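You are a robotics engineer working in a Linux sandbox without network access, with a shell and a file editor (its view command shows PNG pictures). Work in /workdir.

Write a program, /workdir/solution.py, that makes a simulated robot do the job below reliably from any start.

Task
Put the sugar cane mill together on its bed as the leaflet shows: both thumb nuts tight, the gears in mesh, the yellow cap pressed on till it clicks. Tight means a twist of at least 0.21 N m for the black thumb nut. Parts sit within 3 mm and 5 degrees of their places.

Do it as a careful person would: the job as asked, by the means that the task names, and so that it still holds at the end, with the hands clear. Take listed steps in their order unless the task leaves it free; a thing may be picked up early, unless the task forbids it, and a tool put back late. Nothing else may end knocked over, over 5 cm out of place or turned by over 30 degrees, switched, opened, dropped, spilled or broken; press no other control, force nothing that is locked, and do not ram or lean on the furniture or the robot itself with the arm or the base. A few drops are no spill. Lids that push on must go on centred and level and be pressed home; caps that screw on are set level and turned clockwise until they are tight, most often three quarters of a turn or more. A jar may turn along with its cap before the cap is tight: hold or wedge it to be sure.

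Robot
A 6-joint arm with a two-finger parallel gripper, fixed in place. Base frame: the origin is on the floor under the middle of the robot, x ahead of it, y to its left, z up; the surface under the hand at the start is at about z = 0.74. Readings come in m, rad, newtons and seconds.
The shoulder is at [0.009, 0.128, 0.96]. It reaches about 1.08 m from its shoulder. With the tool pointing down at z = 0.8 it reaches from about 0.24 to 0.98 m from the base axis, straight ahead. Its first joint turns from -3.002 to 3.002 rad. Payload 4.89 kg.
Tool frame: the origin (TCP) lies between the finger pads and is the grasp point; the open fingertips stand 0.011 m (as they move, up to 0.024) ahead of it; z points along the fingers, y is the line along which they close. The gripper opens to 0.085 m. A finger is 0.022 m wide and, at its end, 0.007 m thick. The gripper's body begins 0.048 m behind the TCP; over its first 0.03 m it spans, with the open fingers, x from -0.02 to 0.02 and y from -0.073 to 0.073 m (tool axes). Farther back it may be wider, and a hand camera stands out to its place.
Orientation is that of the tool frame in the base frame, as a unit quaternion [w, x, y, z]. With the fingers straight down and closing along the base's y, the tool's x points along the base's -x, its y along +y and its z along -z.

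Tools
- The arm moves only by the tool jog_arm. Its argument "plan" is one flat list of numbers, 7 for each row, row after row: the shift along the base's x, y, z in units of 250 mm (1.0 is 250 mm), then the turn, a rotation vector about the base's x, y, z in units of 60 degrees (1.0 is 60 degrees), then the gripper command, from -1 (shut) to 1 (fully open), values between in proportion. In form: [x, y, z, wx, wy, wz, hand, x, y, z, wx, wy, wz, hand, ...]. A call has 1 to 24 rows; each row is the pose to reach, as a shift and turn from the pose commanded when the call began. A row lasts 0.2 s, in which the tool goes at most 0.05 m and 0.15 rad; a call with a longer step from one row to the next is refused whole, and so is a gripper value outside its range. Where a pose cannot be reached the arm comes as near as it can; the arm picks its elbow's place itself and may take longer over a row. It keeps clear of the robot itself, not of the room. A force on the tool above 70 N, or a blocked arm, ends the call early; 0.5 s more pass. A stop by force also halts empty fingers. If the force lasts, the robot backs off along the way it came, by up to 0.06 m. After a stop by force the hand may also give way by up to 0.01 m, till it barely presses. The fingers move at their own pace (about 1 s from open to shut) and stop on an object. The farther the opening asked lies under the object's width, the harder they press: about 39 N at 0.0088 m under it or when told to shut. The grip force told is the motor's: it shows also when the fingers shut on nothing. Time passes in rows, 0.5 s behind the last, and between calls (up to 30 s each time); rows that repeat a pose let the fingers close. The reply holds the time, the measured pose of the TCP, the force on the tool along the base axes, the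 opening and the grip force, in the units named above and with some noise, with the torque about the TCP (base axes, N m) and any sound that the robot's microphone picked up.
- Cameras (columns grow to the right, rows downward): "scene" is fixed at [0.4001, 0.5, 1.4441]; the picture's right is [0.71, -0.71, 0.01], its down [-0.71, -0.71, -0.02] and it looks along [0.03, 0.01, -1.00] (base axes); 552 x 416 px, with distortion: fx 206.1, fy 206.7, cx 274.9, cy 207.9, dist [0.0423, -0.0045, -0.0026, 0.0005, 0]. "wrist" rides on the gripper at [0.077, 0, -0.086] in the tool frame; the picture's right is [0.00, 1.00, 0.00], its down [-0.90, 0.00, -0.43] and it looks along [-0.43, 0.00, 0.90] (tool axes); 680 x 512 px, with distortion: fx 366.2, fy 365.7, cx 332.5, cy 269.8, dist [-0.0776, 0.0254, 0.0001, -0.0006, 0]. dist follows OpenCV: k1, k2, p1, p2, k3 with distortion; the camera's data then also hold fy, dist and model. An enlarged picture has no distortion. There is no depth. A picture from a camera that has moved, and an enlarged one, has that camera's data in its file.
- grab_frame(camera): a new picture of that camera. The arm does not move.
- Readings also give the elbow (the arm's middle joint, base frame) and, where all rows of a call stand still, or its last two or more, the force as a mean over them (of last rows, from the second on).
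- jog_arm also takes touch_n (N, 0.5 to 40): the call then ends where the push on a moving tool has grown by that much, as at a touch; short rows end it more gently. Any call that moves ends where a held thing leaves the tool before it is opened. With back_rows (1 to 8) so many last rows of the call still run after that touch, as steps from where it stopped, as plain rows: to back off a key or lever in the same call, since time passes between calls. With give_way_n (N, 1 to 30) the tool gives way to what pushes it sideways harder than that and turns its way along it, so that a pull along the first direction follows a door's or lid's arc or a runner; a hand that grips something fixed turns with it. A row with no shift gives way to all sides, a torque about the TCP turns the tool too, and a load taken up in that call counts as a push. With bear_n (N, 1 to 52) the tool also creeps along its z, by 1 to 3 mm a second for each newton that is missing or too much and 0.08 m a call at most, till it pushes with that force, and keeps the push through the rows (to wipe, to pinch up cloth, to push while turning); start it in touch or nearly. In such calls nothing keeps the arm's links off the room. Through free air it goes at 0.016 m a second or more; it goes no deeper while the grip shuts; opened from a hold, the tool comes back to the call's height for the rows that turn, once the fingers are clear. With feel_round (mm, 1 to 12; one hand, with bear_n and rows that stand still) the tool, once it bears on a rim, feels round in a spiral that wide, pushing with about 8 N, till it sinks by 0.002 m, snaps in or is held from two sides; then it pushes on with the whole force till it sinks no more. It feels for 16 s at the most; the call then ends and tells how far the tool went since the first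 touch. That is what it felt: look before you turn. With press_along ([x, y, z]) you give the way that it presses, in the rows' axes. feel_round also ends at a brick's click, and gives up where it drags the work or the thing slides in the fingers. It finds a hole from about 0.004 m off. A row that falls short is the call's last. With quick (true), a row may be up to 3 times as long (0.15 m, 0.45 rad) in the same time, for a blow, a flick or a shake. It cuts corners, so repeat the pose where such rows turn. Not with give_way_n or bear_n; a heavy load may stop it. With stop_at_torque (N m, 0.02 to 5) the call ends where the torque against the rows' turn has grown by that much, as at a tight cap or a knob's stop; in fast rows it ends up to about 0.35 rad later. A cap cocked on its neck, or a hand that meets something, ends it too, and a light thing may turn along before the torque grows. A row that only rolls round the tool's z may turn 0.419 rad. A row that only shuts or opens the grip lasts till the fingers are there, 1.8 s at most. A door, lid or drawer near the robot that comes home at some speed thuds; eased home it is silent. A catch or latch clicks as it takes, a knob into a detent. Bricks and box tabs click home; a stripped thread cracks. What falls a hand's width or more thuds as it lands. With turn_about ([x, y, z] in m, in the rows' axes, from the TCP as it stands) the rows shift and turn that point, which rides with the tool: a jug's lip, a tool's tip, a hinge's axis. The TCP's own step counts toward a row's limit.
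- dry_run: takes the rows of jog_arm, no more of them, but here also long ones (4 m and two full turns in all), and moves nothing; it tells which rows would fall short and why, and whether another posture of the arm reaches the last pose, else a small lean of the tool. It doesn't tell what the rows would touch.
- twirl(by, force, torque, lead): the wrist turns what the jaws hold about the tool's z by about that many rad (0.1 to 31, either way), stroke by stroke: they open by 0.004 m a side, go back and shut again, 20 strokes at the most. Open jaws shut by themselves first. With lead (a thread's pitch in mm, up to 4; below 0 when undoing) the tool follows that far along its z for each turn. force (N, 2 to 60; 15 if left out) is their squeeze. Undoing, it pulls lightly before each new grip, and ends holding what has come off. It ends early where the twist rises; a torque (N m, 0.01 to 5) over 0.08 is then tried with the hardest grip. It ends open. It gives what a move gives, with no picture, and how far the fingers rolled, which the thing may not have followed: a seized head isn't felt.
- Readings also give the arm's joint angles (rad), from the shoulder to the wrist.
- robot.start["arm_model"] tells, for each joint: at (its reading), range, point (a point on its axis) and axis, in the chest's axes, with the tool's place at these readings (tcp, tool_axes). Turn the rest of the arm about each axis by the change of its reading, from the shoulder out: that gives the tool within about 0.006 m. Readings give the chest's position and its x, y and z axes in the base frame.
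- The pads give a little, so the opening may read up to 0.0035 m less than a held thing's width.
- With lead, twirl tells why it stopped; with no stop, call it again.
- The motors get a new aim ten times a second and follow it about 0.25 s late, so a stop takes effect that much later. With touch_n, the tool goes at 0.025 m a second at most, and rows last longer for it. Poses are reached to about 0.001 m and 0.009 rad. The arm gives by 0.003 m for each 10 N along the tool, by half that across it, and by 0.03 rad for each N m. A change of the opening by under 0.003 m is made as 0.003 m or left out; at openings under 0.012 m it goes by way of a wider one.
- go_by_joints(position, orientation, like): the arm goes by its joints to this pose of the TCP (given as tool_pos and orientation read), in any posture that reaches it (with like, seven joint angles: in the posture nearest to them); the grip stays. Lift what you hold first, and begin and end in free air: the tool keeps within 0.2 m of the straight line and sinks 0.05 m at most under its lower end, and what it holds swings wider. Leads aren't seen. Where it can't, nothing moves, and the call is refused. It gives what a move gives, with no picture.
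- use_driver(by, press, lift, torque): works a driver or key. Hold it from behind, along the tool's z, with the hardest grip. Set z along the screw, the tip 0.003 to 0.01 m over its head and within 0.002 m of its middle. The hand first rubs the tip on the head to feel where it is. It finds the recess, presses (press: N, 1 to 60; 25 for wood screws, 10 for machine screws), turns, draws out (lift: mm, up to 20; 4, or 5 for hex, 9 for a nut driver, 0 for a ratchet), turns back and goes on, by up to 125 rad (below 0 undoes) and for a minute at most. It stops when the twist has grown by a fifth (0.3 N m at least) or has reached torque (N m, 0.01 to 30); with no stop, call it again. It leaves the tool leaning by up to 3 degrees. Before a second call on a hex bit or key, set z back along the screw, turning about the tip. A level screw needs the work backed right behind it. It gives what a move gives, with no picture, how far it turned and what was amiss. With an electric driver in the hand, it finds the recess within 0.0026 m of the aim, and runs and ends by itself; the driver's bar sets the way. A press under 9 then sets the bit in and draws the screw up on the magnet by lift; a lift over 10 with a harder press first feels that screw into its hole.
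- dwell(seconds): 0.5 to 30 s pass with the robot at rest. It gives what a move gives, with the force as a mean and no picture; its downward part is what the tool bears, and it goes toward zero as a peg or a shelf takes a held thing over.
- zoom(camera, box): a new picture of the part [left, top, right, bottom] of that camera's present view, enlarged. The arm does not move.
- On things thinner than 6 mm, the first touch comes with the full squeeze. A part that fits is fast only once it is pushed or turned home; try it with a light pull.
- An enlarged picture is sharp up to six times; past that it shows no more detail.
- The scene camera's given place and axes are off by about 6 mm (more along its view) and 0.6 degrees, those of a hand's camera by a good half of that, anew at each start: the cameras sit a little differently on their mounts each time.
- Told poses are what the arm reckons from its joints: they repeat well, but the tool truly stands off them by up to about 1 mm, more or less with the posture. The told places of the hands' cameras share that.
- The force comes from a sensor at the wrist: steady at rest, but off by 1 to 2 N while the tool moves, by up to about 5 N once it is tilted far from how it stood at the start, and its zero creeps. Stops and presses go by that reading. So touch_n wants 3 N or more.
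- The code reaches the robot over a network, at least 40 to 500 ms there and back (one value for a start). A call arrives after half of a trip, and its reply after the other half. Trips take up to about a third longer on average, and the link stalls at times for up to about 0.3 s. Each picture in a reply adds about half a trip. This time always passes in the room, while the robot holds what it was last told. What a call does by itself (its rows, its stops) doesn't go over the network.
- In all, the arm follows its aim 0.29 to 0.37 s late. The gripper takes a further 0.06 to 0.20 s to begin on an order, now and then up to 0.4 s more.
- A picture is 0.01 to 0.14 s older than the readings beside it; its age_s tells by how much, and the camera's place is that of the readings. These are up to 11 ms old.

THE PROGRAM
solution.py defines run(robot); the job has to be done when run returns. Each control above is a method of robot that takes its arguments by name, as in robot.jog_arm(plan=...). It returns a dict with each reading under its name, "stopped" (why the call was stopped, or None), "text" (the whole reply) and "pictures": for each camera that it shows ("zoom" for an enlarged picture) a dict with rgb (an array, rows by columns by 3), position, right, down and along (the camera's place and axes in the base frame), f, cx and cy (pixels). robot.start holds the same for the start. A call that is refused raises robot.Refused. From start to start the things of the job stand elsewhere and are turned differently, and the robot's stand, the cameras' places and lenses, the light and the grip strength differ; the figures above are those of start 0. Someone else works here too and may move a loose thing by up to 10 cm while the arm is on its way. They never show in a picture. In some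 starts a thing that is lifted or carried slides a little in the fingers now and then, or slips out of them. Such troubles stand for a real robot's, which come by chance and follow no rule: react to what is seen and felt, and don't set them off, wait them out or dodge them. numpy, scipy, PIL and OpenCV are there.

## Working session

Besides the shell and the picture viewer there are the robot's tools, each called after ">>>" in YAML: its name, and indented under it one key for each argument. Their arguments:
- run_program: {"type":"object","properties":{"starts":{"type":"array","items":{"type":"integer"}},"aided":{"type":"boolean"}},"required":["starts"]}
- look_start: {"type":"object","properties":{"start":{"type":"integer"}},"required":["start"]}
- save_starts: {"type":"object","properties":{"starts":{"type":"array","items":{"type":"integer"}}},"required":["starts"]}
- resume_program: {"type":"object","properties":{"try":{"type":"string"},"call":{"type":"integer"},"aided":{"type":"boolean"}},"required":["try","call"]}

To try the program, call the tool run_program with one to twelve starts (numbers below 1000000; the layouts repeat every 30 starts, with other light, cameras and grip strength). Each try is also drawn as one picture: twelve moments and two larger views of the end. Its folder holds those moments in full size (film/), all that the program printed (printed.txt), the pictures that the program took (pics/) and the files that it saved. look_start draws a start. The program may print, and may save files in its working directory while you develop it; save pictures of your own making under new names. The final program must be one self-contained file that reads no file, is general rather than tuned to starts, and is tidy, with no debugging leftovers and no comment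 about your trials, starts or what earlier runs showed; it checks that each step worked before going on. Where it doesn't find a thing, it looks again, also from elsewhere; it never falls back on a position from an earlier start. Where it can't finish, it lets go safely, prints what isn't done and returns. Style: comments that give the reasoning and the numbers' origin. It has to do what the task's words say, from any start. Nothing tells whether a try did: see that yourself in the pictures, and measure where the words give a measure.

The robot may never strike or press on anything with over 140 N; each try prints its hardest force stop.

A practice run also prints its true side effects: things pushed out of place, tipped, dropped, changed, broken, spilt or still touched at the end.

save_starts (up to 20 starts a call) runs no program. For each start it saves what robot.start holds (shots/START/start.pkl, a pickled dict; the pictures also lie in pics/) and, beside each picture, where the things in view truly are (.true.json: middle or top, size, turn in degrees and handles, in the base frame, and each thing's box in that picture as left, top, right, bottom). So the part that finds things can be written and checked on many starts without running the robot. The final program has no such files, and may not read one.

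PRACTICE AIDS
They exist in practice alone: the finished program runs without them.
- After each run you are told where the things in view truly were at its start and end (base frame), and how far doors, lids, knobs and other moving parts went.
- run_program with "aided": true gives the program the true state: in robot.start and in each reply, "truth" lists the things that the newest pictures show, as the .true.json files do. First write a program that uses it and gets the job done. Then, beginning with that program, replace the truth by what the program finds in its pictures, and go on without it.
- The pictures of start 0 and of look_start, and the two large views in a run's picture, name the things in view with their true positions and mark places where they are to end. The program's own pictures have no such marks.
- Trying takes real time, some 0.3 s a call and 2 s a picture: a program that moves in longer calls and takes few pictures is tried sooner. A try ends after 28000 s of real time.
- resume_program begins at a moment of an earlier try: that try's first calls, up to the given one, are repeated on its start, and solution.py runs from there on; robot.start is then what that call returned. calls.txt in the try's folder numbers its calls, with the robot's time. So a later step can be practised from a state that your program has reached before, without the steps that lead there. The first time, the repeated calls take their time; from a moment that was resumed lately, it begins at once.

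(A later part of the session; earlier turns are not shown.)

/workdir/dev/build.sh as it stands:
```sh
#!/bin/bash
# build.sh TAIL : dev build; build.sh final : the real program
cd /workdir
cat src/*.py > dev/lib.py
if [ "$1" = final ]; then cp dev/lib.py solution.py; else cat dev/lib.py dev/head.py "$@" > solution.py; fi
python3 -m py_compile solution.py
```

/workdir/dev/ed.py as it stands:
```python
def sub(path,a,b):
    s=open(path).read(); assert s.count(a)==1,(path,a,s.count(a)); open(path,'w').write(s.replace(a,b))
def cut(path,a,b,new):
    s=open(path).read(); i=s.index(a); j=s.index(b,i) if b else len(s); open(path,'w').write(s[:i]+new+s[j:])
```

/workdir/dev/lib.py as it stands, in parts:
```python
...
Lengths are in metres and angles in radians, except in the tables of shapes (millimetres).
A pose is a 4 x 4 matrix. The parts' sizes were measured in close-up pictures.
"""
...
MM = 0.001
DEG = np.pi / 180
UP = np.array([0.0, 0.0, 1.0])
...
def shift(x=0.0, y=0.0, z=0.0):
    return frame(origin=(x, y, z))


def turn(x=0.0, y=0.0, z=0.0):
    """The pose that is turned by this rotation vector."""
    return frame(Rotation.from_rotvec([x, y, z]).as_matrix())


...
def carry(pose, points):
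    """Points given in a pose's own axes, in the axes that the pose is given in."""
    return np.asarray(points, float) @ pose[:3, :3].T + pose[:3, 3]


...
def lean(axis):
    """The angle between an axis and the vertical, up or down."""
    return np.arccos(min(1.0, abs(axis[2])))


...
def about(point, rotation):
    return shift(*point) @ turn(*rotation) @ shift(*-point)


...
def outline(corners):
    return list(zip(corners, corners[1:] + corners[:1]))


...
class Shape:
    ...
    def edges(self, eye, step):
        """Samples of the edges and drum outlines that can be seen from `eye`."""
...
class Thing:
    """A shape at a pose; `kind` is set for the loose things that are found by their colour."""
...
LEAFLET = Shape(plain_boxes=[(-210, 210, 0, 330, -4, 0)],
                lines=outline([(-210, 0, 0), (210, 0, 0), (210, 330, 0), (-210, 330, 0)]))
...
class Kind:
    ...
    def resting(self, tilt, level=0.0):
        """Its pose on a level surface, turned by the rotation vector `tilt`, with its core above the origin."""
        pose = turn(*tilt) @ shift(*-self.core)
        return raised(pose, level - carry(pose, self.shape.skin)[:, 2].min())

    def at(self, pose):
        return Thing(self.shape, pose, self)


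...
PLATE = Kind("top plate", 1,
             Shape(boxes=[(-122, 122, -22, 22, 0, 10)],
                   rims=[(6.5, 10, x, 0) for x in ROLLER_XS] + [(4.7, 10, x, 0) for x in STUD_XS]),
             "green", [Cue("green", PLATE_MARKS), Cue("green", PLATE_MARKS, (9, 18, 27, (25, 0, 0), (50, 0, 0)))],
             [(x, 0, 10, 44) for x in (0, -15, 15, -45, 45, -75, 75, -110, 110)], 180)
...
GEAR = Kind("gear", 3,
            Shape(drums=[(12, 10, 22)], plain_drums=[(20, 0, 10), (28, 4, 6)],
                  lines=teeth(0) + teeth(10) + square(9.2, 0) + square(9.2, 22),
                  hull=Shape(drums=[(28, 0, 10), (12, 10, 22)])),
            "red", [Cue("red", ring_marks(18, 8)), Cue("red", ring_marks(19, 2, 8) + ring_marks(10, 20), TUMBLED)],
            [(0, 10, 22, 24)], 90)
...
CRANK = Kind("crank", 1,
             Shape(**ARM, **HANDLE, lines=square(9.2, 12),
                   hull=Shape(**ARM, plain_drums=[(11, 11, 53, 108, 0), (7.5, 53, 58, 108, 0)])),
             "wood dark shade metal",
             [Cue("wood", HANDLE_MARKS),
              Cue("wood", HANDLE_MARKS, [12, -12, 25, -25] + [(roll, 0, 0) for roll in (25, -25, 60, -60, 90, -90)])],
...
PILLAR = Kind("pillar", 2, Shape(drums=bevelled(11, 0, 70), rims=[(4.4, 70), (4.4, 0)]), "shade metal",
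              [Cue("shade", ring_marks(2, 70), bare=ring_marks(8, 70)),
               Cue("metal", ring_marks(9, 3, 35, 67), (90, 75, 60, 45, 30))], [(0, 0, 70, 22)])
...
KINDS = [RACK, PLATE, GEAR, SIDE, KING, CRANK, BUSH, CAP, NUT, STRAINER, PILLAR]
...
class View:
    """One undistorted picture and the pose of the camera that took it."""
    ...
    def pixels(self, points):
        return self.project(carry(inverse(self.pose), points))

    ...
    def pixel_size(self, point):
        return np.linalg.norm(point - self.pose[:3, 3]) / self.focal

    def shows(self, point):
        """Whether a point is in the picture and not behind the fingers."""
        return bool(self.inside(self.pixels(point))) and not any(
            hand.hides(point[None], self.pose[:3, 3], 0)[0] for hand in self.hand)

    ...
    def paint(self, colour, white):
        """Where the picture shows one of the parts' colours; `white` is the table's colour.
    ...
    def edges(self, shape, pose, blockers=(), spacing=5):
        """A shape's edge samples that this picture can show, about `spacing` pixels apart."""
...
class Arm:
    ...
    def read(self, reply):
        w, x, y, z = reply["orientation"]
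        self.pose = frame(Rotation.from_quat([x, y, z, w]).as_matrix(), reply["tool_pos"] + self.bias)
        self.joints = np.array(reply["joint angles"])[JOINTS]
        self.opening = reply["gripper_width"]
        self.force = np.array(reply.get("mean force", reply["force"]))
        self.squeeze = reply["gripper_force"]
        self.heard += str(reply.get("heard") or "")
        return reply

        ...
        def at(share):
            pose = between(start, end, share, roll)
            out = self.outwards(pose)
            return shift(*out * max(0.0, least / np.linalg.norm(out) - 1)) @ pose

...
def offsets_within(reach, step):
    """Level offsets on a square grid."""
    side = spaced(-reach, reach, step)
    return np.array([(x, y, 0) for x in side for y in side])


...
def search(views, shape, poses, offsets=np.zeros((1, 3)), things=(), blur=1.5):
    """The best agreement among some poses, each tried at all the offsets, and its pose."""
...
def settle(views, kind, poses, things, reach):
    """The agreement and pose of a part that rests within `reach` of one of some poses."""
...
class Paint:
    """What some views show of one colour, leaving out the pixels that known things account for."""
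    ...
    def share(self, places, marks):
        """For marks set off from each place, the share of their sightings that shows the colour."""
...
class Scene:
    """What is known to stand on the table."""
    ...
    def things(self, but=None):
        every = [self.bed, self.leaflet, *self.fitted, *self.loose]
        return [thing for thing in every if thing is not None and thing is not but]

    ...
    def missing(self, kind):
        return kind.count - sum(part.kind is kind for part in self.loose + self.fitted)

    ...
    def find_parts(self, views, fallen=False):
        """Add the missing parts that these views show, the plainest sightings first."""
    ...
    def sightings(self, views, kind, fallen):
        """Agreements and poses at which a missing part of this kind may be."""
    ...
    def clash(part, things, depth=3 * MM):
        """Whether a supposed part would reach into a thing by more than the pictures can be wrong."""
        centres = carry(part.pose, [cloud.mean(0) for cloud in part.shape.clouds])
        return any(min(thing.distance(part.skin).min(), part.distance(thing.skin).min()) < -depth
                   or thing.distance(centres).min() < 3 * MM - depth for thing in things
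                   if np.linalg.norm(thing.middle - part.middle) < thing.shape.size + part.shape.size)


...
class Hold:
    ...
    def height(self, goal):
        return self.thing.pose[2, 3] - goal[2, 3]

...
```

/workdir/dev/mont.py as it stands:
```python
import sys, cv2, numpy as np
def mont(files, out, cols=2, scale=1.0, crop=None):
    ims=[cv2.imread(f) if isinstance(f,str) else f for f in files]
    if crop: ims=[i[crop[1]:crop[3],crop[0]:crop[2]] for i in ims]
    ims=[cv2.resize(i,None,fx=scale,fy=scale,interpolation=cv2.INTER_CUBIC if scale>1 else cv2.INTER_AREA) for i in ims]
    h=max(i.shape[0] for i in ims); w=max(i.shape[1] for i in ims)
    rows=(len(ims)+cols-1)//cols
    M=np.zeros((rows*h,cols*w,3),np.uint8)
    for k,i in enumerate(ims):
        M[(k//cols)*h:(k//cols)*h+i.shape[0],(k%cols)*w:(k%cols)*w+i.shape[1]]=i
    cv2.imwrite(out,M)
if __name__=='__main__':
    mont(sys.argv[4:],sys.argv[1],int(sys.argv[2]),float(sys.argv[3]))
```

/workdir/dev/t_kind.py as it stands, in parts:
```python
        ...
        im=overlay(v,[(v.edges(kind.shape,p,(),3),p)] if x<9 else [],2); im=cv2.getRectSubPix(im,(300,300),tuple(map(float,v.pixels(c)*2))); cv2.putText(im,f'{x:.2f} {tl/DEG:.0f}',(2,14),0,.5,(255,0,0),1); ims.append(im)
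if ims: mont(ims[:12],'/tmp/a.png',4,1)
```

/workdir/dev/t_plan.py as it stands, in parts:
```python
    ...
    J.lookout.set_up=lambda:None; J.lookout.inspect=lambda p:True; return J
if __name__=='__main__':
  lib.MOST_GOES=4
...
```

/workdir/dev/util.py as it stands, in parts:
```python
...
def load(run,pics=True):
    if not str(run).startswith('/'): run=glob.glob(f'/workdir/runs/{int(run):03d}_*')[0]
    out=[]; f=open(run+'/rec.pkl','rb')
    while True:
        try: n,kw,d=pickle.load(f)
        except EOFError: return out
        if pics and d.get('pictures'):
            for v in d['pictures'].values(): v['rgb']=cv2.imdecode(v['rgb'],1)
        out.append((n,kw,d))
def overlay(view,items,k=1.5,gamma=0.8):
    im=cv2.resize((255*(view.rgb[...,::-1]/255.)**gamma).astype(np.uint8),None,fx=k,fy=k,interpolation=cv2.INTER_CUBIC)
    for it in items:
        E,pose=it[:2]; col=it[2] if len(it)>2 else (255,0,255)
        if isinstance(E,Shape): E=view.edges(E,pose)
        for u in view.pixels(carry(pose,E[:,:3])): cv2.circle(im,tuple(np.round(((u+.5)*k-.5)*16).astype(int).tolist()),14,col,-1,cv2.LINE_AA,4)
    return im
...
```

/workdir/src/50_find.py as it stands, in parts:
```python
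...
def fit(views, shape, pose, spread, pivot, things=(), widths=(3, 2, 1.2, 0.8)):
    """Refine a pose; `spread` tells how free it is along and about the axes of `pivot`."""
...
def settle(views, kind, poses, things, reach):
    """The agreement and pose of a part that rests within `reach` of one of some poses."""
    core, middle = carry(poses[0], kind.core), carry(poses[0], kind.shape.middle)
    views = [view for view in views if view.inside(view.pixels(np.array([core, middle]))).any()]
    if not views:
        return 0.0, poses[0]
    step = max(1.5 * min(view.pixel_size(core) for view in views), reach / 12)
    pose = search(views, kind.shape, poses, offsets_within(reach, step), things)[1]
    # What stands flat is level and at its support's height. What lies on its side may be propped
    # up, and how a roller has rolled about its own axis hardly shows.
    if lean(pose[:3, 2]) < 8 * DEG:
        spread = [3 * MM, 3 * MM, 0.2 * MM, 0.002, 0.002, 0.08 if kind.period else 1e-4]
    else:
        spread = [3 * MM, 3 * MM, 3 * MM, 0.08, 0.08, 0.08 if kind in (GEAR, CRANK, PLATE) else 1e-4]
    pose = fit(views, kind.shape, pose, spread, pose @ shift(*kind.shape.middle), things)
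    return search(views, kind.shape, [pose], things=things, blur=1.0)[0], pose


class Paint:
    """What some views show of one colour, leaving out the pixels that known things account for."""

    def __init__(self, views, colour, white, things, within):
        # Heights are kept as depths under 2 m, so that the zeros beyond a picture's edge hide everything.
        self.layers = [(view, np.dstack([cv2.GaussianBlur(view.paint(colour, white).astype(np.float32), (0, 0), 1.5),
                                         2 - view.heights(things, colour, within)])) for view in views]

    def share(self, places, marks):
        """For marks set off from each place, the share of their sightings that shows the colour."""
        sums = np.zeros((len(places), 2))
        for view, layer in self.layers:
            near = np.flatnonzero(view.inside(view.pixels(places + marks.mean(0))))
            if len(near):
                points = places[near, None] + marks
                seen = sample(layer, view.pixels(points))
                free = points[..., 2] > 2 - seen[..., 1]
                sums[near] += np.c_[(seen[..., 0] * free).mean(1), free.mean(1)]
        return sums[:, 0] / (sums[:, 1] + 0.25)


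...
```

```bash
cd /workdir/dev && grep -n "" ../runs/015_start4/trace.txt | sed -n '/ 29[0-9] /,/ 39[0-9] /p' | cut -c1-180 | head -40; sed -n '300,335p' ../runs/015_start4/calls.txt | cut -c1-120; cat > t_fall.py <<'EOF'
from util import *
import lib,time
def scene_of(path):
    d=pickle.load(open(path,'rb')); sc=Scene(d['B']); sc.white=d['white']; sc.leaflet=Thing(LEAFLET,d['L'])
    sc.loose,sc.fitted=[[KINDS[k].at(p) for k,p in l] for l in d['parts']]; return sc,d['M']
def views_at(run,M,a,b):
    V=[];w=.085
    for i,(n,kw,d) in enumerate(load(run,False)):
        w=d.get('gripper_width',w)
        if n=='zoom' and a<=i<=b:
            p=d['pictures']['zoom']; p['rgb']=cv2.imdecode(p['rgb'],1); v=View(p,M,w); v.n=i; v.truth=d.get('truth'); V.append(v)
    return V
if __name__=='__main__':
    run='/workdir/runs/'+sys.argv[1]; sc,M=scene_of(f'{run}/state_{sys.argv[2]}.pkl')
    V=views_at(run,M,int(sys.argv[3]),int(sys.argv[4])); print([v.n for v in V],[k.name for k in KINDS if sc.missing(k)])
    B=sc.bed.pose; n0=len(sc.loose)
    lib.DEBUG=lambda n,tl,s,p:print(n,round(tl/DEG),round(float(s),2),(p[:3,3]*1e3).round(),p[:3,2].round(2))
    t=time.time(); sc.find_parts(V,True); print(time.time()-t,[(p.kind.name,p.score,p.middle) for p in sc.loose[n0:]])
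    mont([overlay(v,[(v.edges(p.shape,p.pose,sc.things(p),3),p.pose) for p in sc.loose[n0:]],1) for v in V[:4]],'/tmp/a.png',2,1)
EOF
```

```text
191:[ 290    622]       touch after 4.6 of 12.4 at 3.0 N
192:[ 292    626] go_at pillar 
193:[ 292    626] inspect <pillar [-261. -131.    1.] tilt 0> 
194:[ 295    631]       confirm rack 0.9 [ 0.6 -0.  -0.   0.1  0.   0. ]
195:[ 296    631]       confirm pillar 0.79 [-0.4  0.1  0.1 -0.1 -0.  -0. ]
196:[ 296    631]    check -> (True, '<pillar [-261. -131.    1.] tilt 0>')
197:[ 296    631] take <pillar at [-261. -131.    1.] worth 6.0 lean 0 w 22 open 34 slide 0 lifts True goal_up True> 
198:[ 299    636]       confirm pillar 0.78 [ 0.2  0.1  0.  -0.1 -0.  -0. ]
199:[ 302    642]    grip -> (21.8, 20.5, array([ 0.4,  0.4,  0.4,  0.1, -0. , -0.1]))
200:[ 303    644]       ** jog_arm None stopped in row 8: the held thing left the tool; the commanded pose is now the measured one
201:[ 303    644]   !! carry_over a move ended early: stopped in row 8: the held thing left the tool; the commanded pose is now the measured one
202:[ 303    644]   !! go_at a move ended early: stopped in row 8: the held thing left the tool; the commanded pose is now the measured one
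203:[ 305    648] go_at pillar 
204:[ 305    648] take_stock [-160.  -46.  122.] {'fallen': True}
205:[ 313    665] survey 
206:[ 333    700] survey 
207:[ 349    731]    take_stock -> ['pillar']
208:[ 349    731] inspect <pillar [ -8. 137.   1.] tilt 0> 
209:[ 352    740]       confirm pillar 0.78 [ 0.2  0.   0.   0.1 -0.1 -0. ]
210:[ 352    740]    check -> (True, '<pillar [ -8. 137.   1.] tilt 0>')
211:[ 352    740] make_way <pillar [ -8. 137.   1.] tilt 0> 0.0015 
212:[ 352    740] take <pillar at [ -8. 137.   1.] worth 5.8 lean 10 w 22 open 34 slide 0 lifts True goal_up True> 
213:[ 355    746]       confirm pillar 0.76 [-0.  -0.1 -0.   0.1 -0.1 -0. ]
214:[ 358    754]    grip -> (21.5, 19.5, array([ 0.3, -0.2, -0.2, -0.2, -0.1, -0.1]))
215:[ 358    754] put_down [-112. -180.  -34.] 
216:[ 361    762]       in hand [0.5, 0.45, 0.42] 0.5 [-0.   0.2 -0.1  0.   0.1 -0.1]
217:[ 363    765]    carry_over -> [-0.1  0.   4.4 -0.2  0.   0.2]
218:[ 364    767]       touch after 4.1 of 12.4 at 3.0 N
219:[ 366    771] go_at pillar 
220:[ 366    771] inspect <pillar [-112. -180.    1.] tilt 0> 
221:[ 369    776]       confirm cap 0.82 [-0.3 -0.3 -0.1  0.  -0.   0. ]
222:[ 370    776]       confirm pillar 0.8 [0.1 0.5 0.1 0.1 0.  0. ]
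223:[ 370    776]    check -> (True, '<pillar [-112. -179.    1.] tilt 0>')
224:[ 370    776] take <pillar at [-112. -179.    1.] worth 6.0 lean 0 w 22 open 34 slide 0 lifts True goal_up True> 
225:[ 373    782]       confirm pillar 0.76 [ 0.2 -0.4 -0.1  0.2 -0.   0. ]
226:[ 376    788]    grip -> (21.1, 19.3, array([ 0.6, -0.2,  0.4,  0.1, -0.1, -0. ]))
227:[ 378    792]       in hand [0.58, 0.78, 0.76] 0.78 [ 0.1 -0.   2.7 -0.1  0.  -0.1]
228:[ 380    795]    carry_over -> [ 0.1  0.1  4.1  0.1 -0.2  0.1]
229:[ 383    812]       touch after 103.9 of 106.6 at 3 N
230:[ 383    812]    lower -> (True, array([ 0.3,  0.6,  0.2,  0.1, -0.4,  0.1]))
300 637.6 s jog_arm
301 640.4 s jog_arm
302 642.0 s jog_arm
303 644.5 s jog_arm
304 646.1 s jog_arm
305 648.1 s jog_arm
306 650.7 s jog_arm
307 652.7 s jog_arm
308 652.8 s zoom
309 656.9 s jog_arm
310 657.0 s zoom
311 662.8 s jog_arm
312 664.8 s jog_arm
313 664.8 s zoom
314 671.5 s jog_arm
315 671.6 s zoom
316 674.3 s jog_arm
317 674.4 s zoom
318 677.6 s jog_arm
319 677.6 s zoom
320 681.0 s jog_arm
321 681.1 s zoom
322 684.0 s jog_arm
323 684.1 s zoom
324 686.7 s jog_arm
325 686.8 s zoom
326 690.0 s jog_arm
327 690.0 s zoom
328 693.3 s jog_arm
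329 693.4 s zoom
330 696.5 s jog_arm
331 696.6 s zoom
332 699.9 s jog_arm
333 700.0 s zoom
334 707.5 s jog_arm
335 707.5 s zoom
```

```bash
cd /workdir/dev && OMP_NUM_THREADS=1 timeout 500 python3 -u t_fall.py 015_start4 366 306 313 2>&1 | tail -50; OMP_NUM_THREADS=1 timeout 500 python3 -u t_fall.py 015_start4 366 314 333 2>&1 | tail -5
```

```text
[308, 310, 313] ['pillar']
pillar 0 0.09 [447. 619. 775.] [-0. -0.  1.]
pillar 0 0.17 [285. 965. 741.] [0. 0. 1.]
pillar 0 0.25 [278. 939. 741.] [0. 0. 1.]
pillar 0 0.01 [375. 751. 775.] [0. 0. 1.]
pillar 0 0.24 [450. 581. 741.] [0. 0. 1.]
pillar 0 0.05 [277. 527. 741.] [-0.  0.  1.]
pillar 90 0.38 [171. 795. 751.] [ 0.98 -0.2  -0.05]
pillar 90 0.07 [223. 783. 757.] [-0.95  0.31 -0.01]
pillar 90 0.11 [273. 766. 751.] [-0.94  0.32  0.09]
pillar 90 0.23 [326. 823. 772.] [ 0.69 -0.7  -0.17]
pillar 90 0.09 [452. 749. 785.] [ 0.73 -0.69  0.01]
pillar 90 -0.1 [484. 947. 752.] [ 0.86 -0.51 -0.01]
pillar 75 0.33 [238. 780. 747.] [-0.92  0.24  0.32]
pillar 75 0.43 [180. 797. 755.] [ 0.95 -0.3   0.12]
pillar 75 0.06 [150. 807. 753.] [ 0.94 -0.32  0.1 ]
pillar 75 0.19 [417. 631. 792.] [0.69 0.68 0.25]
pillar 75 0.2 [330. 821. 772.] [ 0.8  -0.56  0.21]
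pillar 75 0.13 [342. 716. 778.] [0.36 0.79 0.49]
pillar 60 0.29 [176. 799. 750.] [ 0.87 -0.33  0.37]
pillar 60 0.35 [186. 795. 751.] [ 0.9 -0.3  0.3]
pillar 60 0.18 [354. 770. 768.] [0.82 0.2  0.54]
pillar 60 0.16 [323. 784. 748.] [0.86 0.04 0.51]
pillar 60 0.08 [152. 799. 746.] [ 0.85 -0.11  0.52]
pillar 60 0.17 [445. 662. 785.] [-0.5  -0.65  0.57]
pillar 45 0.2 [229. 769. 746.] [-0.65  0.21  0.73]
pillar 45 0.23 [232. 781. 743.] [-0.51  0.15  0.85]
pillar 45 0.19 [403. 784. 740.] [-0.65 -0.15  0.74]
pillar 45 0.12 [356. 774. 784.] [ 0.69 -0.06  0.72]
pillar 45 0.04 [222. 782. 752.] [ 0.75 -0.09  0.66]
pillar 45 0.28 [358. 832. 744.] [ 0.32 -0.68  0.66]
pillar 30 0.25 [233. 782. 747.] [-0.55  0.02  0.84]
pillar 30 0.19 [371. 783. 740.] [0.36 0.24 0.9 ]
pillar 30 0.11 [225. 779. 746.] [0.5  0.03 0.87]
pillar 30 0.14 [211. 788. 748.] [-0.52  0.01  0.86]
pillar 30 0.26 [359. 774. 779.] [0.46 0.14 0.88]
pillar 30 0.22 [362. 799. 739.] [-0.05 -0.46  0.89]
15.745298862457275 [('pillar', np.float64(0.39893800403720714), array([0.21, 0.79, 0.76]))]
pillar 30 0.26 [367. 776. 758.] [ 0.49 -0.03  0.87]
pillar 30 0.24 [368. 794. 743.] [-0.33 -0.4   0.86]
pillar 30 0.31 [483. 653. 845.] [ 0.41 -0.15  0.9 ]
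pillar 30 0.33 [506. 669. 871.] [ 0.05 -0.48  0.88]
27.951011180877686 [('pillar', np.float64(0.5724502274007791), array([0.57, 0.79, 0.78]))]
```

```bash
cd /workdir/dev && OMP_NUM_THREADS=1 timeout 500 python3 -u t_fall.py 015_start4 366 306 313 2>&1 | tail -1; python3 - <<'EOF'
from t_fall import *
run='/workdir/runs/015_start4'; sc,M=scene_of(run+'/state_366.pkl'); V=views_at(run,M,306,313)
print([(p.kind.name,p.middle) for p in sc.loose])
ims=[]
for v in V:
    ims.append(v.rgb[...,::-1].copy()); ims.append(cv2.cvtColor(np.uint8(v.paint('metal',sc.white))*255,cv2.COLOR_GRAY2BGR))
mont(ims,'/tmp/b.png',2,0.9)
EOF
```

```text
16.853699922561646 [('pillar', np.float64(0.39893800403720714), array([0.21, 0.79, 0.76]))]
[('rack', array([0.27, 0.91, 0.75])), ('top plate', array([0.84, 0.48, 0.75])), ('gear', array([0.55, 0.48, 0.75])), ('gear', array([0.65, 0.33, 0.75])), ('gear', array([0.69, 0.62, 0.75])), ('thumb nut', array([0.69, 0.53, 0.75])), ('thumb nut', array([0.45, 0.53, 0.75])), ('cap', array([0.36, 0.55, 0.75])), ('crank', array([0.81, 0.27, 0.77])), ('pillar', array([0.27, 0.64, 0.78]))]
```

View /tmp/b.png

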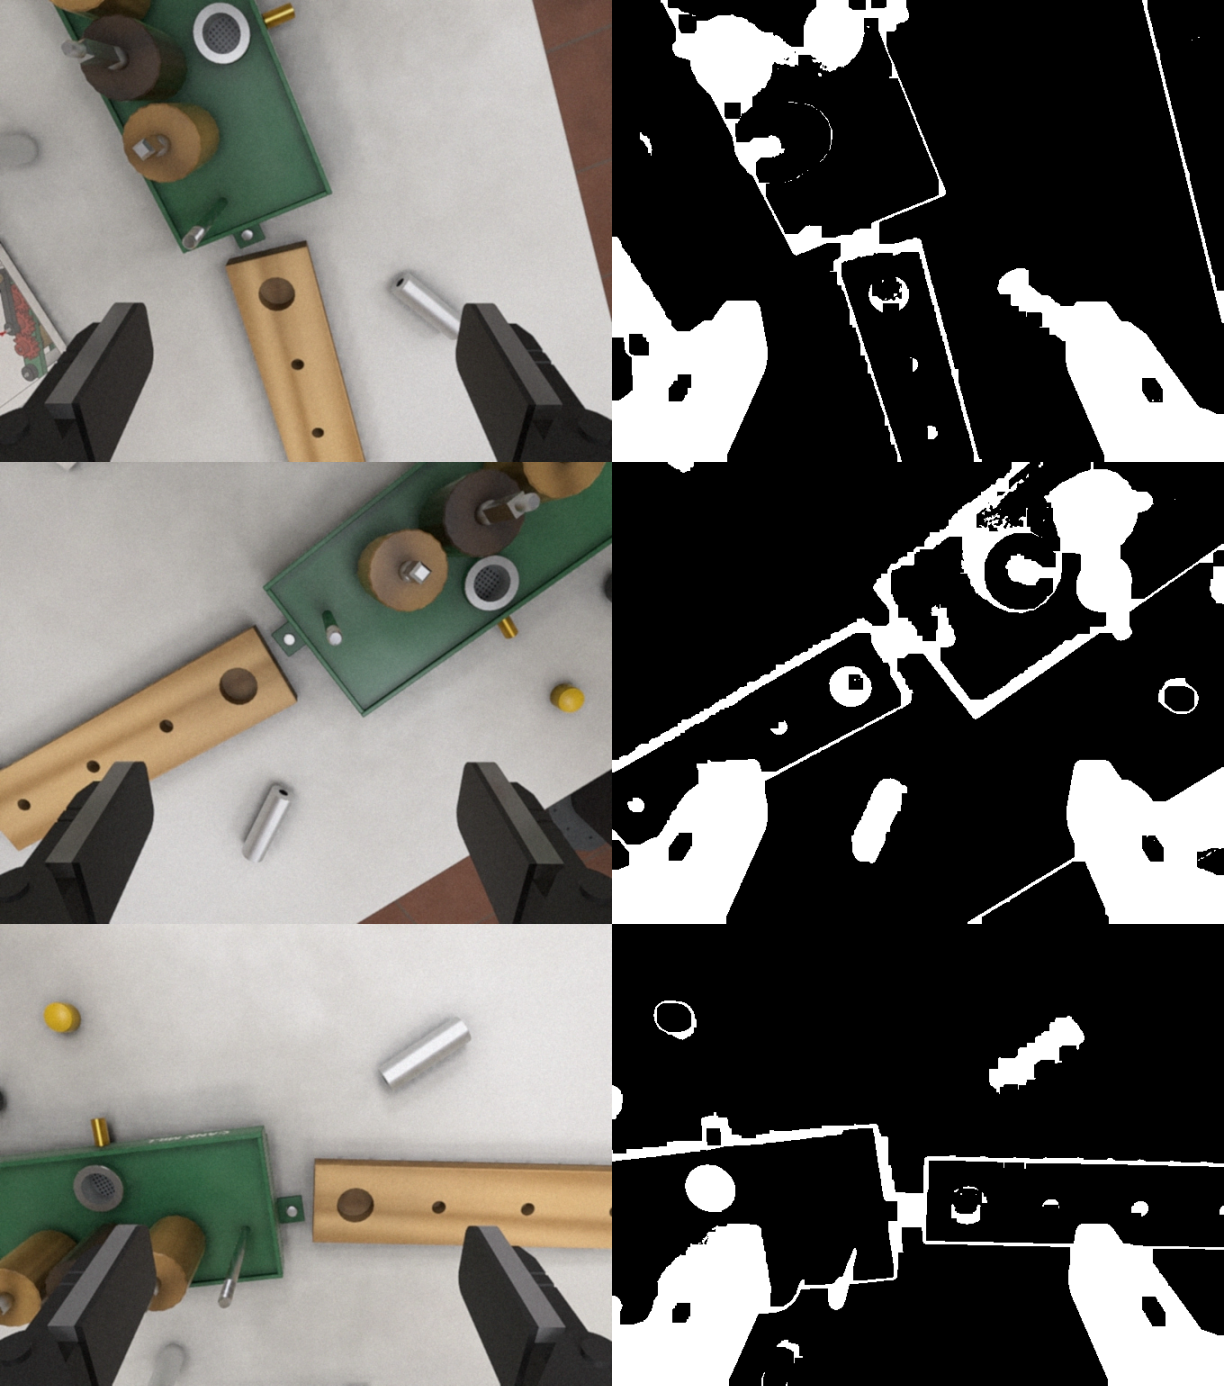

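```bash
cd /workdir/dev && python3 - <<'EOF'
from t_fall import *
run='/workdir/runs/015_start4'; sc,M=scene_of(run+'/state_366.pkl'); V=views_at(run,M,300,400)
for v in V:
    print(v.n,[(np.round(t['centre'],4).tolist(),t['tilt'],t['yaw']) for t in v.truth or [] if 'pillar' in t['name'] and t['tilt']>20])
V=V[:3]
ims=[]
for yaw in np.arange(-30,0,2):
    p=shift(.204,.785,0)@turn(z=yaw*DEG)@PILLAR.resting((0,np.pi/2,0),sc.level)
    for v in V[1:]:
        s,q=settle([v],PILLAR,[p],sc.things(),.01); print(yaw,v.n,round(s,2),PILLAR.at(q).middle*1e3,q[:3,2],end=' | ')
    print()
EOF
```

```text
308 [([0.204, 0.785, 0.751], 90, -108.0)]
310 [([0.204, 0.785, 0.751], 90, -108.0)]
313 [([0.204, 0.785, 0.751], 90, -108.0)]
315 [([0.204, 0.785, 0.751], 90, -108.0)]
317 [([0.204, 0.785, 0.751], 90, -108.0)]
319 [([0.204, 0.785, 0.751], 90, -108.0)]
321 [([0.204, 0.785, 0.751], 90, -108.0)]
323 [([0.204, 0.785, 0.751], 90, -108.0)]
325 [([0.204, 0.785, 0.751], 90, -108.0)]
327 [([0.204, 0.785, 0.751], 90, -108.0)]
329 [([0.204, 0.785, 0.751], 90, -108.0)]
331 [([0.204, 0.785, 0.751], 90, -108.0)]
333 [([0.204, 0.785, 0.751], 90, -108.0)]
335 [([0.204, 0.785, 0.751], 90, -108.0)]
337 [([0.204, 0.785, 0.751], 90, -108.0)]
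339 [([0.204, 0.785, 0.751], 90, -108.0)]
341 [([0.204, 0.785, 0.751], 90, -108.0)]
343 [([0.204, 0.785, 0.751], 90, -108.0)]
345 [([0.204, 0.785, 0.751], 90, -108.0)]
347 [([0.204, 0.785, 0.751], 90, -108.0)]
349 [([0.204, 0.785, 0.751], 90, -108.0)]
351 [([0.204, 0.785, 0.751], 90, -108.0)]
352 [([0.204, 0.785, 0.751], 90, -108.0)]
355 [([0.204, 0.785, 0.751], 90, -108.0)]
361 [([0.204, 0.785, 0.751], 90, -108.0)]
369 [([0.204, 0.785, 0.751], 90, -108.0)]
370 [([0.204, 0.785, 0.751], 90, -108.0)]
373 [([0.204, 0.785, 0.751], 90, -108.0)]
378 [([0.204, 0.785, 0.751], 90, -108.0)]
387 [([0.204, 0.785, 0.751], 90, -108.0)]
389 [([0.204, 0.785, 0.751], 90, -108.0)]
391 [([0.204, 0.785, 0.751], 90, -108.0)]
393 [([0.204, 0.785, 0.751], 90, -108.0)]
395 [([0.204, 0.785, 0.751], 90, -108.0)]
397 [([0.204, 0.785, 0.751], 90, -108.0)]
399 [([0.204, 0.785, 0.751], 90, -108.0)]
-30 310 0.07 [180.12 796.07 752.63] [ 0.95 -0.32 -0.03] | -30 313 -0.0 [176.37 792.57 751.52] [ 0.88 -0.47 -0.01] | 
-28 310 0.06 [179.92 796.07 752.39] [ 0.95 -0.32 -0.02] | -28 313 0.06 [182.8  807.86 750.99] [ 0.95 -0.31  0.01] | 
-26 310 0.06 [179.23 796.22 752.14] [ 0.95 -0.32 -0.02] | -26 313 0.06 [182.47 807.9  751.15] [ 0.95 -0.31  0.04] | 
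-24 310 0.06 [179.37 796.02 751.78] [ 0.95 -0.32 -0.01] | -24 313 0.05 [183.07 807.61 751.37] [ 0.95 -0.3  -0.  ] | 
-22 310 0.07 [179.72 795.86 751.58] [ 0.95 -0.31 -0.01] | -22 313 0.06 [179.97 798.44 750.62] [ 0.95 -0.31 -0.02] | 
-20 310 0.08 [180.6  795.48 751.45] [ 0.95 -0.3   0.02] | -20 313 0.07 [181.28 798.   750.78] [ 0.95 -0.31  0.01] | 
-18 310 0.08 [180.73 795.34 751.2 ] [ 0.95 -0.3   0.01] | -18 313 0.05 [182.55 797.6  750.65] [ 0.95 -0.31 -0.01] | 
-16 310 0.09 [179.35 792.16 750.22] [ 0.96 -0.26  0.02] | -16 313 0.05 [182.44 797.58 750.99] [ 0.95 -0.3  -0.01] | 
-14 310 0.09 [179.48 792.05 749.85] [ 0.97 -0.26  0.01] | -14 313 0.06 [180.37 798.16 751.01] [ 0.95 -0.3  -0.03] | 
-12 310 0.09 [179.48 792.08 750.3 ] [ 0.96 -0.27  0.  ] | -12 313 0.05 [180.27 798.15 750.91] [ 0.96 -0.29 -0.03] | 
-10 310 0.09 [179.01 792.12 749.64] [ 0.97 -0.26  0.  ] | -10 313 0.05 [180.08 798.15 751.17] [ 0.95 -0.3  -0.04] | 
-8 310 0.1 [179.9  792.24 750.45] [ 0.97 -0.22  0.03] | -8 313 0.05 [180.27 797.96 751.08] [ 0.96 -0.29 -0.04] | 
-6 310 0.1 [179.85 792.25 750.42] [ 0.98 -0.22  0.02] | -6 313 0.05 [180.12 798.03 751.39] [ 0.96 -0.29 -0.04] | 
-4 310 0.05 [175.36 793.56 751.31] [ 0.98 -0.2   0.02] | -4 313 0.03 [180.05 793.8  751.78] [ 0.99 -0.13 -0.04] | 
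-2 310 0.06 [175.84 793.39 750.59] [ 0.98 -0.2   0.03] | -2 313 0.02 [179.12 793.17 752.34] [ 0.99 -0.11 -0.02] | 
```

```bash
cd /workdir/dev && python3 - <<'EOF'
from t_fall import *
run='/workdir/runs/015_start4'; sc,M=scene_of(run+'/state_366.pkl'); V=views_at(run,M,300,313)
ims=[]
for yaw in np.arange(-30,-6,2):
    r=turn(z=yaw*DEG)@PILLAR.resting((0,np.pi/2,0),sc.level); m=PILLAR.at(r).middle
    p=shift(.204-m[0],.785-m[1],0)@r
    for v in [V[1:2],V[2:],V]:
        s,q=settle(v,PILLAR,[p],sc.things(),.006); print(yaw,round(search(v,PILLAR.shape,[p],offsets_within(.003,.0005))[0],2),round(s,2),(PILLAR.at(q).middle*1e3).round(),q[:3,2],end=' | ')
    if yaw==-18:
        for v in V: 
            im=overlay(v,[(v.edges(PILLAR.shape,q,(),3),q)],4); ims.append(cv2.getRectSubPix(im,(600,600),tuple(map(float,v.pixels(PILLAR.at(q).middle)*4))))
    print()
mont(ims,'/tmp/b.png',3,1)
EOF
```

```text
-30 0.29 0.43 [208. 787. 752.] [ 0.94 -0.33 -0.08] | -30 0.32 0.33 [208. 793. 751.] [ 0.89 -0.45 -0.1 ] | -30 0.32 0.31 [208. 791. 757.] [ 0.85 -0.5  -0.18] | 
-28 0.36 0.43 [208. 787. 752.] [ 0.94 -0.33 -0.08] | -28 0.37 0.46 [206. 791. 749.] [ 0.96 -0.28 -0.08] | -28 0.38 0.4 [206. 790. 752.] [ 0.95 -0.27 -0.15] | 
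-26 0.42 0.42 [207. 787. 751.] [ 0.94 -0.32 -0.08] | -26 0.42 0.46 [206. 791. 749.] [ 0.96 -0.28 -0.08] | -26 0.43 0.37 [206. 789. 755.] [ 0.95 -0.26 -0.19] | 
-24 0.47 0.45 [207. 785. 752.] [ 0.96 -0.28 -0.1 ] | -24 0.44 0.47 [206. 791. 749.] [ 0.96 -0.28 -0.08] | -24 0.47 0.36 [206. 789. 755.] [ 0.95 -0.25 -0.18] | 
-22 0.51 0.45 [207. 785. 752.] [ 0.96 -0.28 -0.1 ] | -22 0.44 0.47 [206. 791. 749.] [ 0.96 -0.28 -0.08] | -22 0.49 0.39 [206. 790. 753.] [ 0.95 -0.26 -0.15] | 
-20 0.52 0.45 [207. 785. 752.] [ 0.96 -0.28 -0.1 ] | -20 0.45 0.47 [206. 791. 749.] [ 0.96 -0.28 -0.08] | -20 0.49 0.39 [205. 788. 749.] [ 0.98 -0.19 -0.05] | 
-18 0.53 0.45 [207. 785. 752.] [ 0.96 -0.27 -0.1 ] | -18 0.47 0.46 [206. 791. 749.] [ 0.96 -0.28 -0.08] | -18 0.49 0.4 [205. 788. 750.] [ 0.98 -0.19 -0.06] | 
-16 0.53 0.42 [208. 786. 752.] [ 0.97 -0.24 -0.09] | -16 0.47 0.46 [206. 791. 749.] [ 0.96 -0.28 -0.08] | -16 0.48 0.4 [205. 788. 749.] [ 0.98 -0.19 -0.06] | 
-14 0.49 0.42 [208. 786. 752.] [ 0.97 -0.24 -0.09] | -14 0.45 0.41 [202. 779. 749.] [ 0.96 -0.28 -0.08] | -14 0.47 0.4 [205. 788. 750.] [ 0.98 -0.19 -0.06] | 
-12 0.44 0.41 [208. 786. 752.] [ 0.97 -0.23 -0.09] | -12 0.42 0.41 [202. 779. 749.] [ 0.96 -0.28 -0.08] | -12 0.44 0.41 [204. 784. 748.] [ 0.94 -0.32 -0.12] | 
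-10 0.37 0.42 [208. 786. 753.] [ 0.97 -0.24 -0.09] | -10 0.42 0.43 [203. 781. 748.] [ 0.98 -0.19 -0.06] | -10 0.42 0.4 [205. 788. 749.] [ 0.98 -0.2  -0.06] | 
-8 0.34 0.24 [207. 784. 751.] [ 0.99 -0.13 -0.03] | -8 0.41 0.4 [202. 779. 749.] [ 0.96 -0.27 -0.08] | -8 0.4 0.37 [203. 784. 744.] [ 0.98 -0.17 -0.05] | 
```

View /tmp/b.png

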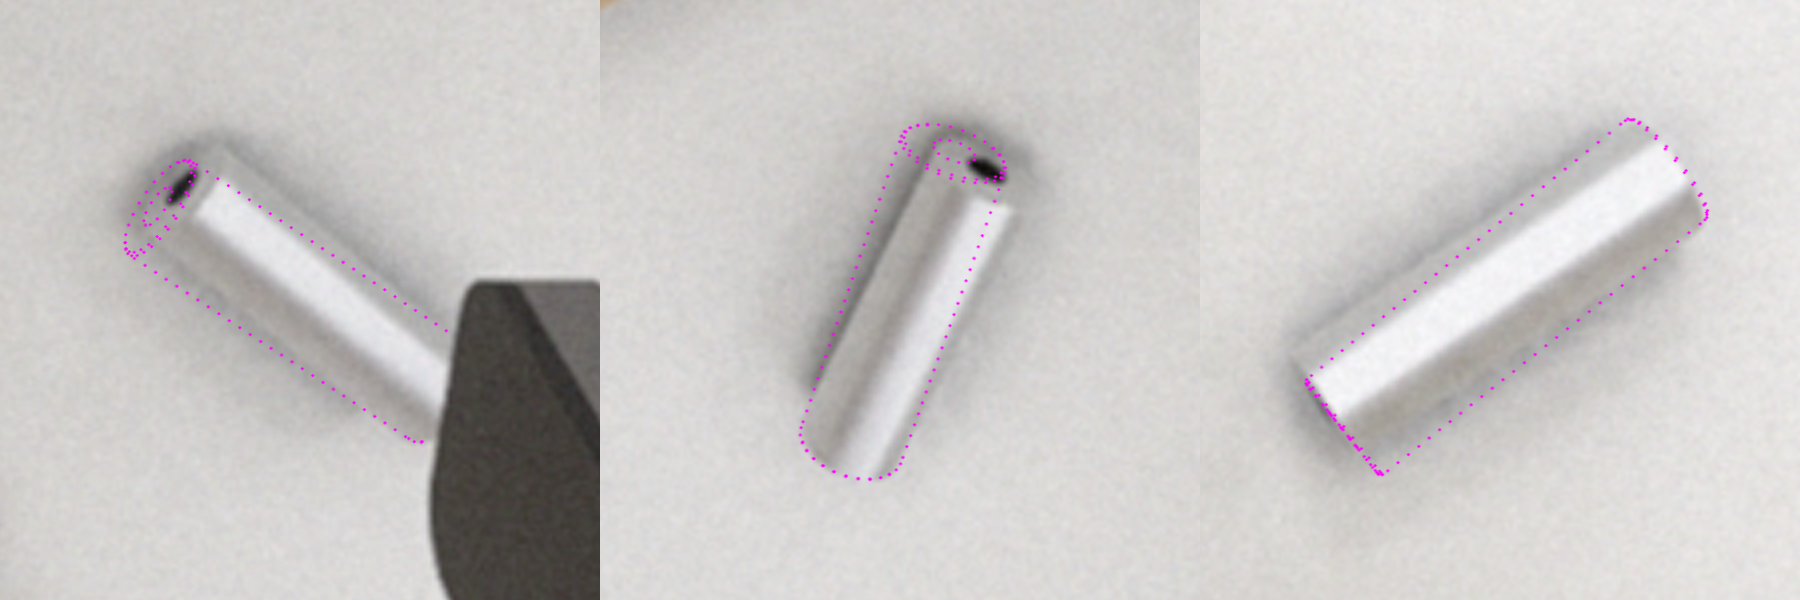

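```bash
cd /workdir/dev && cp -r ../src src_bak3 && python3 - <<'EOF'
from ed import *
cut('../src/50_find.py','    step = max(1.5 * min(view.pixel_size(core)','class Paint','''    step = max(1.5 * min(view.pixel_size(core) for view in views), reach / 12)
    pose = search(views, kind.shape, poses, offsets_within(reach, step), things)[1]
    middle, flat = carry(pose, kind.shape.middle), lean(pose[:3, 2]) < 8 * DEG
    # What stands flat is level and at its support's height.
    spread = [3 * MM, 3 * MM, 0.2 * MM, 0.002, 0.002, 0.08 if kind.period or not flat else 1e-4]
    options = [(0.0, fit(views, kind.shape, pose, spread, shift(*middle), things))]
    if not flat:
        # What lies on its side may be propped up; how a roller has rolled about its own axis hardly shows.
        spread = [3 * MM, 3 * MM, 3 * MM, 0.08, 0.08, 0.08 if kind in (GEAR, CRANK, PLATE) else 1e-4]
        options.append((0.02, fit(views, kind.shape, pose, spread, pose @ shift(*kind.shape.middle), things)))
        # The stripes of light along bare metal can draw a fit away from its faint outline.
        turns = [about(middle, yaw * DEG * UP) @ pose for yaw in (-4, -2, 0, 2, 4)]
        options.append((0.02, search(views, kind.shape, turns, offsets_within(step, step / 3), things, 1.0)[1]))
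    scores = [search(views, kind.shape, [pose], things=things, blur=1.0)[0] - doubt for doubt, pose in options]
    return max(scores), options[np.argmax(scores)][1]


''')
EOF
./build.sh dev/tail_trace.py;  OMP_NUM_THREADS=1 timeout 500 python3 -u t_fall.py 015_start4 366 306 313 2>&1 | awk '$3>0.3' | tail -50; OMP_NUM_THREADS=1 timeout 500 python3 -u t_fall.py 015_start4 366 314 333 2>&1 | awk '$3>0.3' 
```

```text
[308, 310, 313] ['pillar']
pillar 90 0.46 [174. 801. 752.] [ 0.93 -0.37  0.  ]
pillar 75 0.36 [238. 775. 751.] [-0.9   0.34  0.26]
pillar 75 0.41 [180. 797. 755.] [ 0.95 -0.3   0.12]
pillar 60 0.34 [234. 779. 750.] [-0.84  0.19  0.5 ]
pillar 60 0.33 [186. 795. 751.] [ 0.9 -0.3  0.3]
pillar 30 0.31 [361. 768. 785.] [0.44 0.23 0.87]
18.785051822662354 [('pillar', np.float64(0.42630653971283516), array([0.21, 0.79, 0.75]))]
[315, 317, 319, 321, 323, 325, 327, 329, 331, 333] ['pillar']
pillar 0 0.57 [566. 788. 741.] [0. 0. 1.]
pillar 0 0.31 [519. 637. 843.] [-0.  0.  1.]
pillar 90 0.41 [238. 775. 752.] [-0.96  0.28  0.  ]
pillar 90 0.36 [519. 674. 786.] [-0.56  0.83  0.  ]
pillar 90 0.34 [448. 753. 786.] [ 0.68 -0.73  0.  ]
pillar 75 0.4 [235. 772. 751.] [-0.94  0.23  0.26]
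pillar 75 0.53 [483. 724. 785.] [ 0.49 -0.83  0.26]
pillar 75 0.36 [511. 696. 785.] [-0.76  0.6   0.26]
pillar 60 0.32 [233. 773. 750.] [-0.86  0.12  0.5 ]
pillar 30 0.32 [506. 669. 876.] [ 0.07 -0.5   0.87]
34.18903589248657 [('pillar', np.float64(0.5724502274007791), array([0.57, 0.79, 0.78]))]
```

```bash
cd /workdir/dev && cat > t_fall2.py <<'EOF'
from t_fall import *
run='/workdir/runs/'+sys.argv[1]; sc,M=scene_of(f'{run}/state_{sys.argv[2]}.pkl')
V=views_at(run,M,int(sys.argv[3]),int(sys.argv[4]))
ims=[]
for kind in KINDS:
  if sc.missing(kind):
    F=sorted(sc.sightings(V,kind,True),key=first,reverse=True)[:6]
    for s,p in F:
        cue=kind.cues[-1]; paint=Paint(V,cue.colour,sc.white,sc.things(),sc.table)
        sh=paint.share(np.zeros((1,3)),carry(p.pose,cue.marks))[0]
        print(kind.name,round(s,2),p.middle,round(sh,2),sc.clash(p,sc.things()))
        vs=sorted([v for v in V if v.shows(p.middle)],key=lambda v:np.linalg.norm(v.pixels(p.middle)-v.size/2))
        for v in (vs+vs)[:2]:
            im=overlay(v,[(v.edges(kind.shape,p.pose,sc.things(),3),p.pose)],3); im=cv2.getRectSubPix(im,(360,360),tuple(map(float,v.pixels(p.middle)*3))); cv2.putText(im,f'{s:.2f} {sh:.2f}',(2,14),0,.5,(255,0,0),1); ims.append(im)
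mont(ims,'/tmp/a.png',4,1)
EOF
OMP_NUM_THREADS=1 timeout 500 python3 -u t_fall2.py 015_start4 366 314 333
```

```text
pillar 0.57 [0.57 0.79 0.78] 0.37 False
pillar 0.5 [0.5  0.69 0.79] 0.51 True
pillar 0.38 [0.2  0.78 0.75] 0.89 False
pillar 0.37 [0.2  0.78 0.76] 0.76 False
pillar 0.33 [0.48 0.72 0.79] 0.46 True
pillar 0.33 [0.5  0.7  0.79] 0.54 True
```

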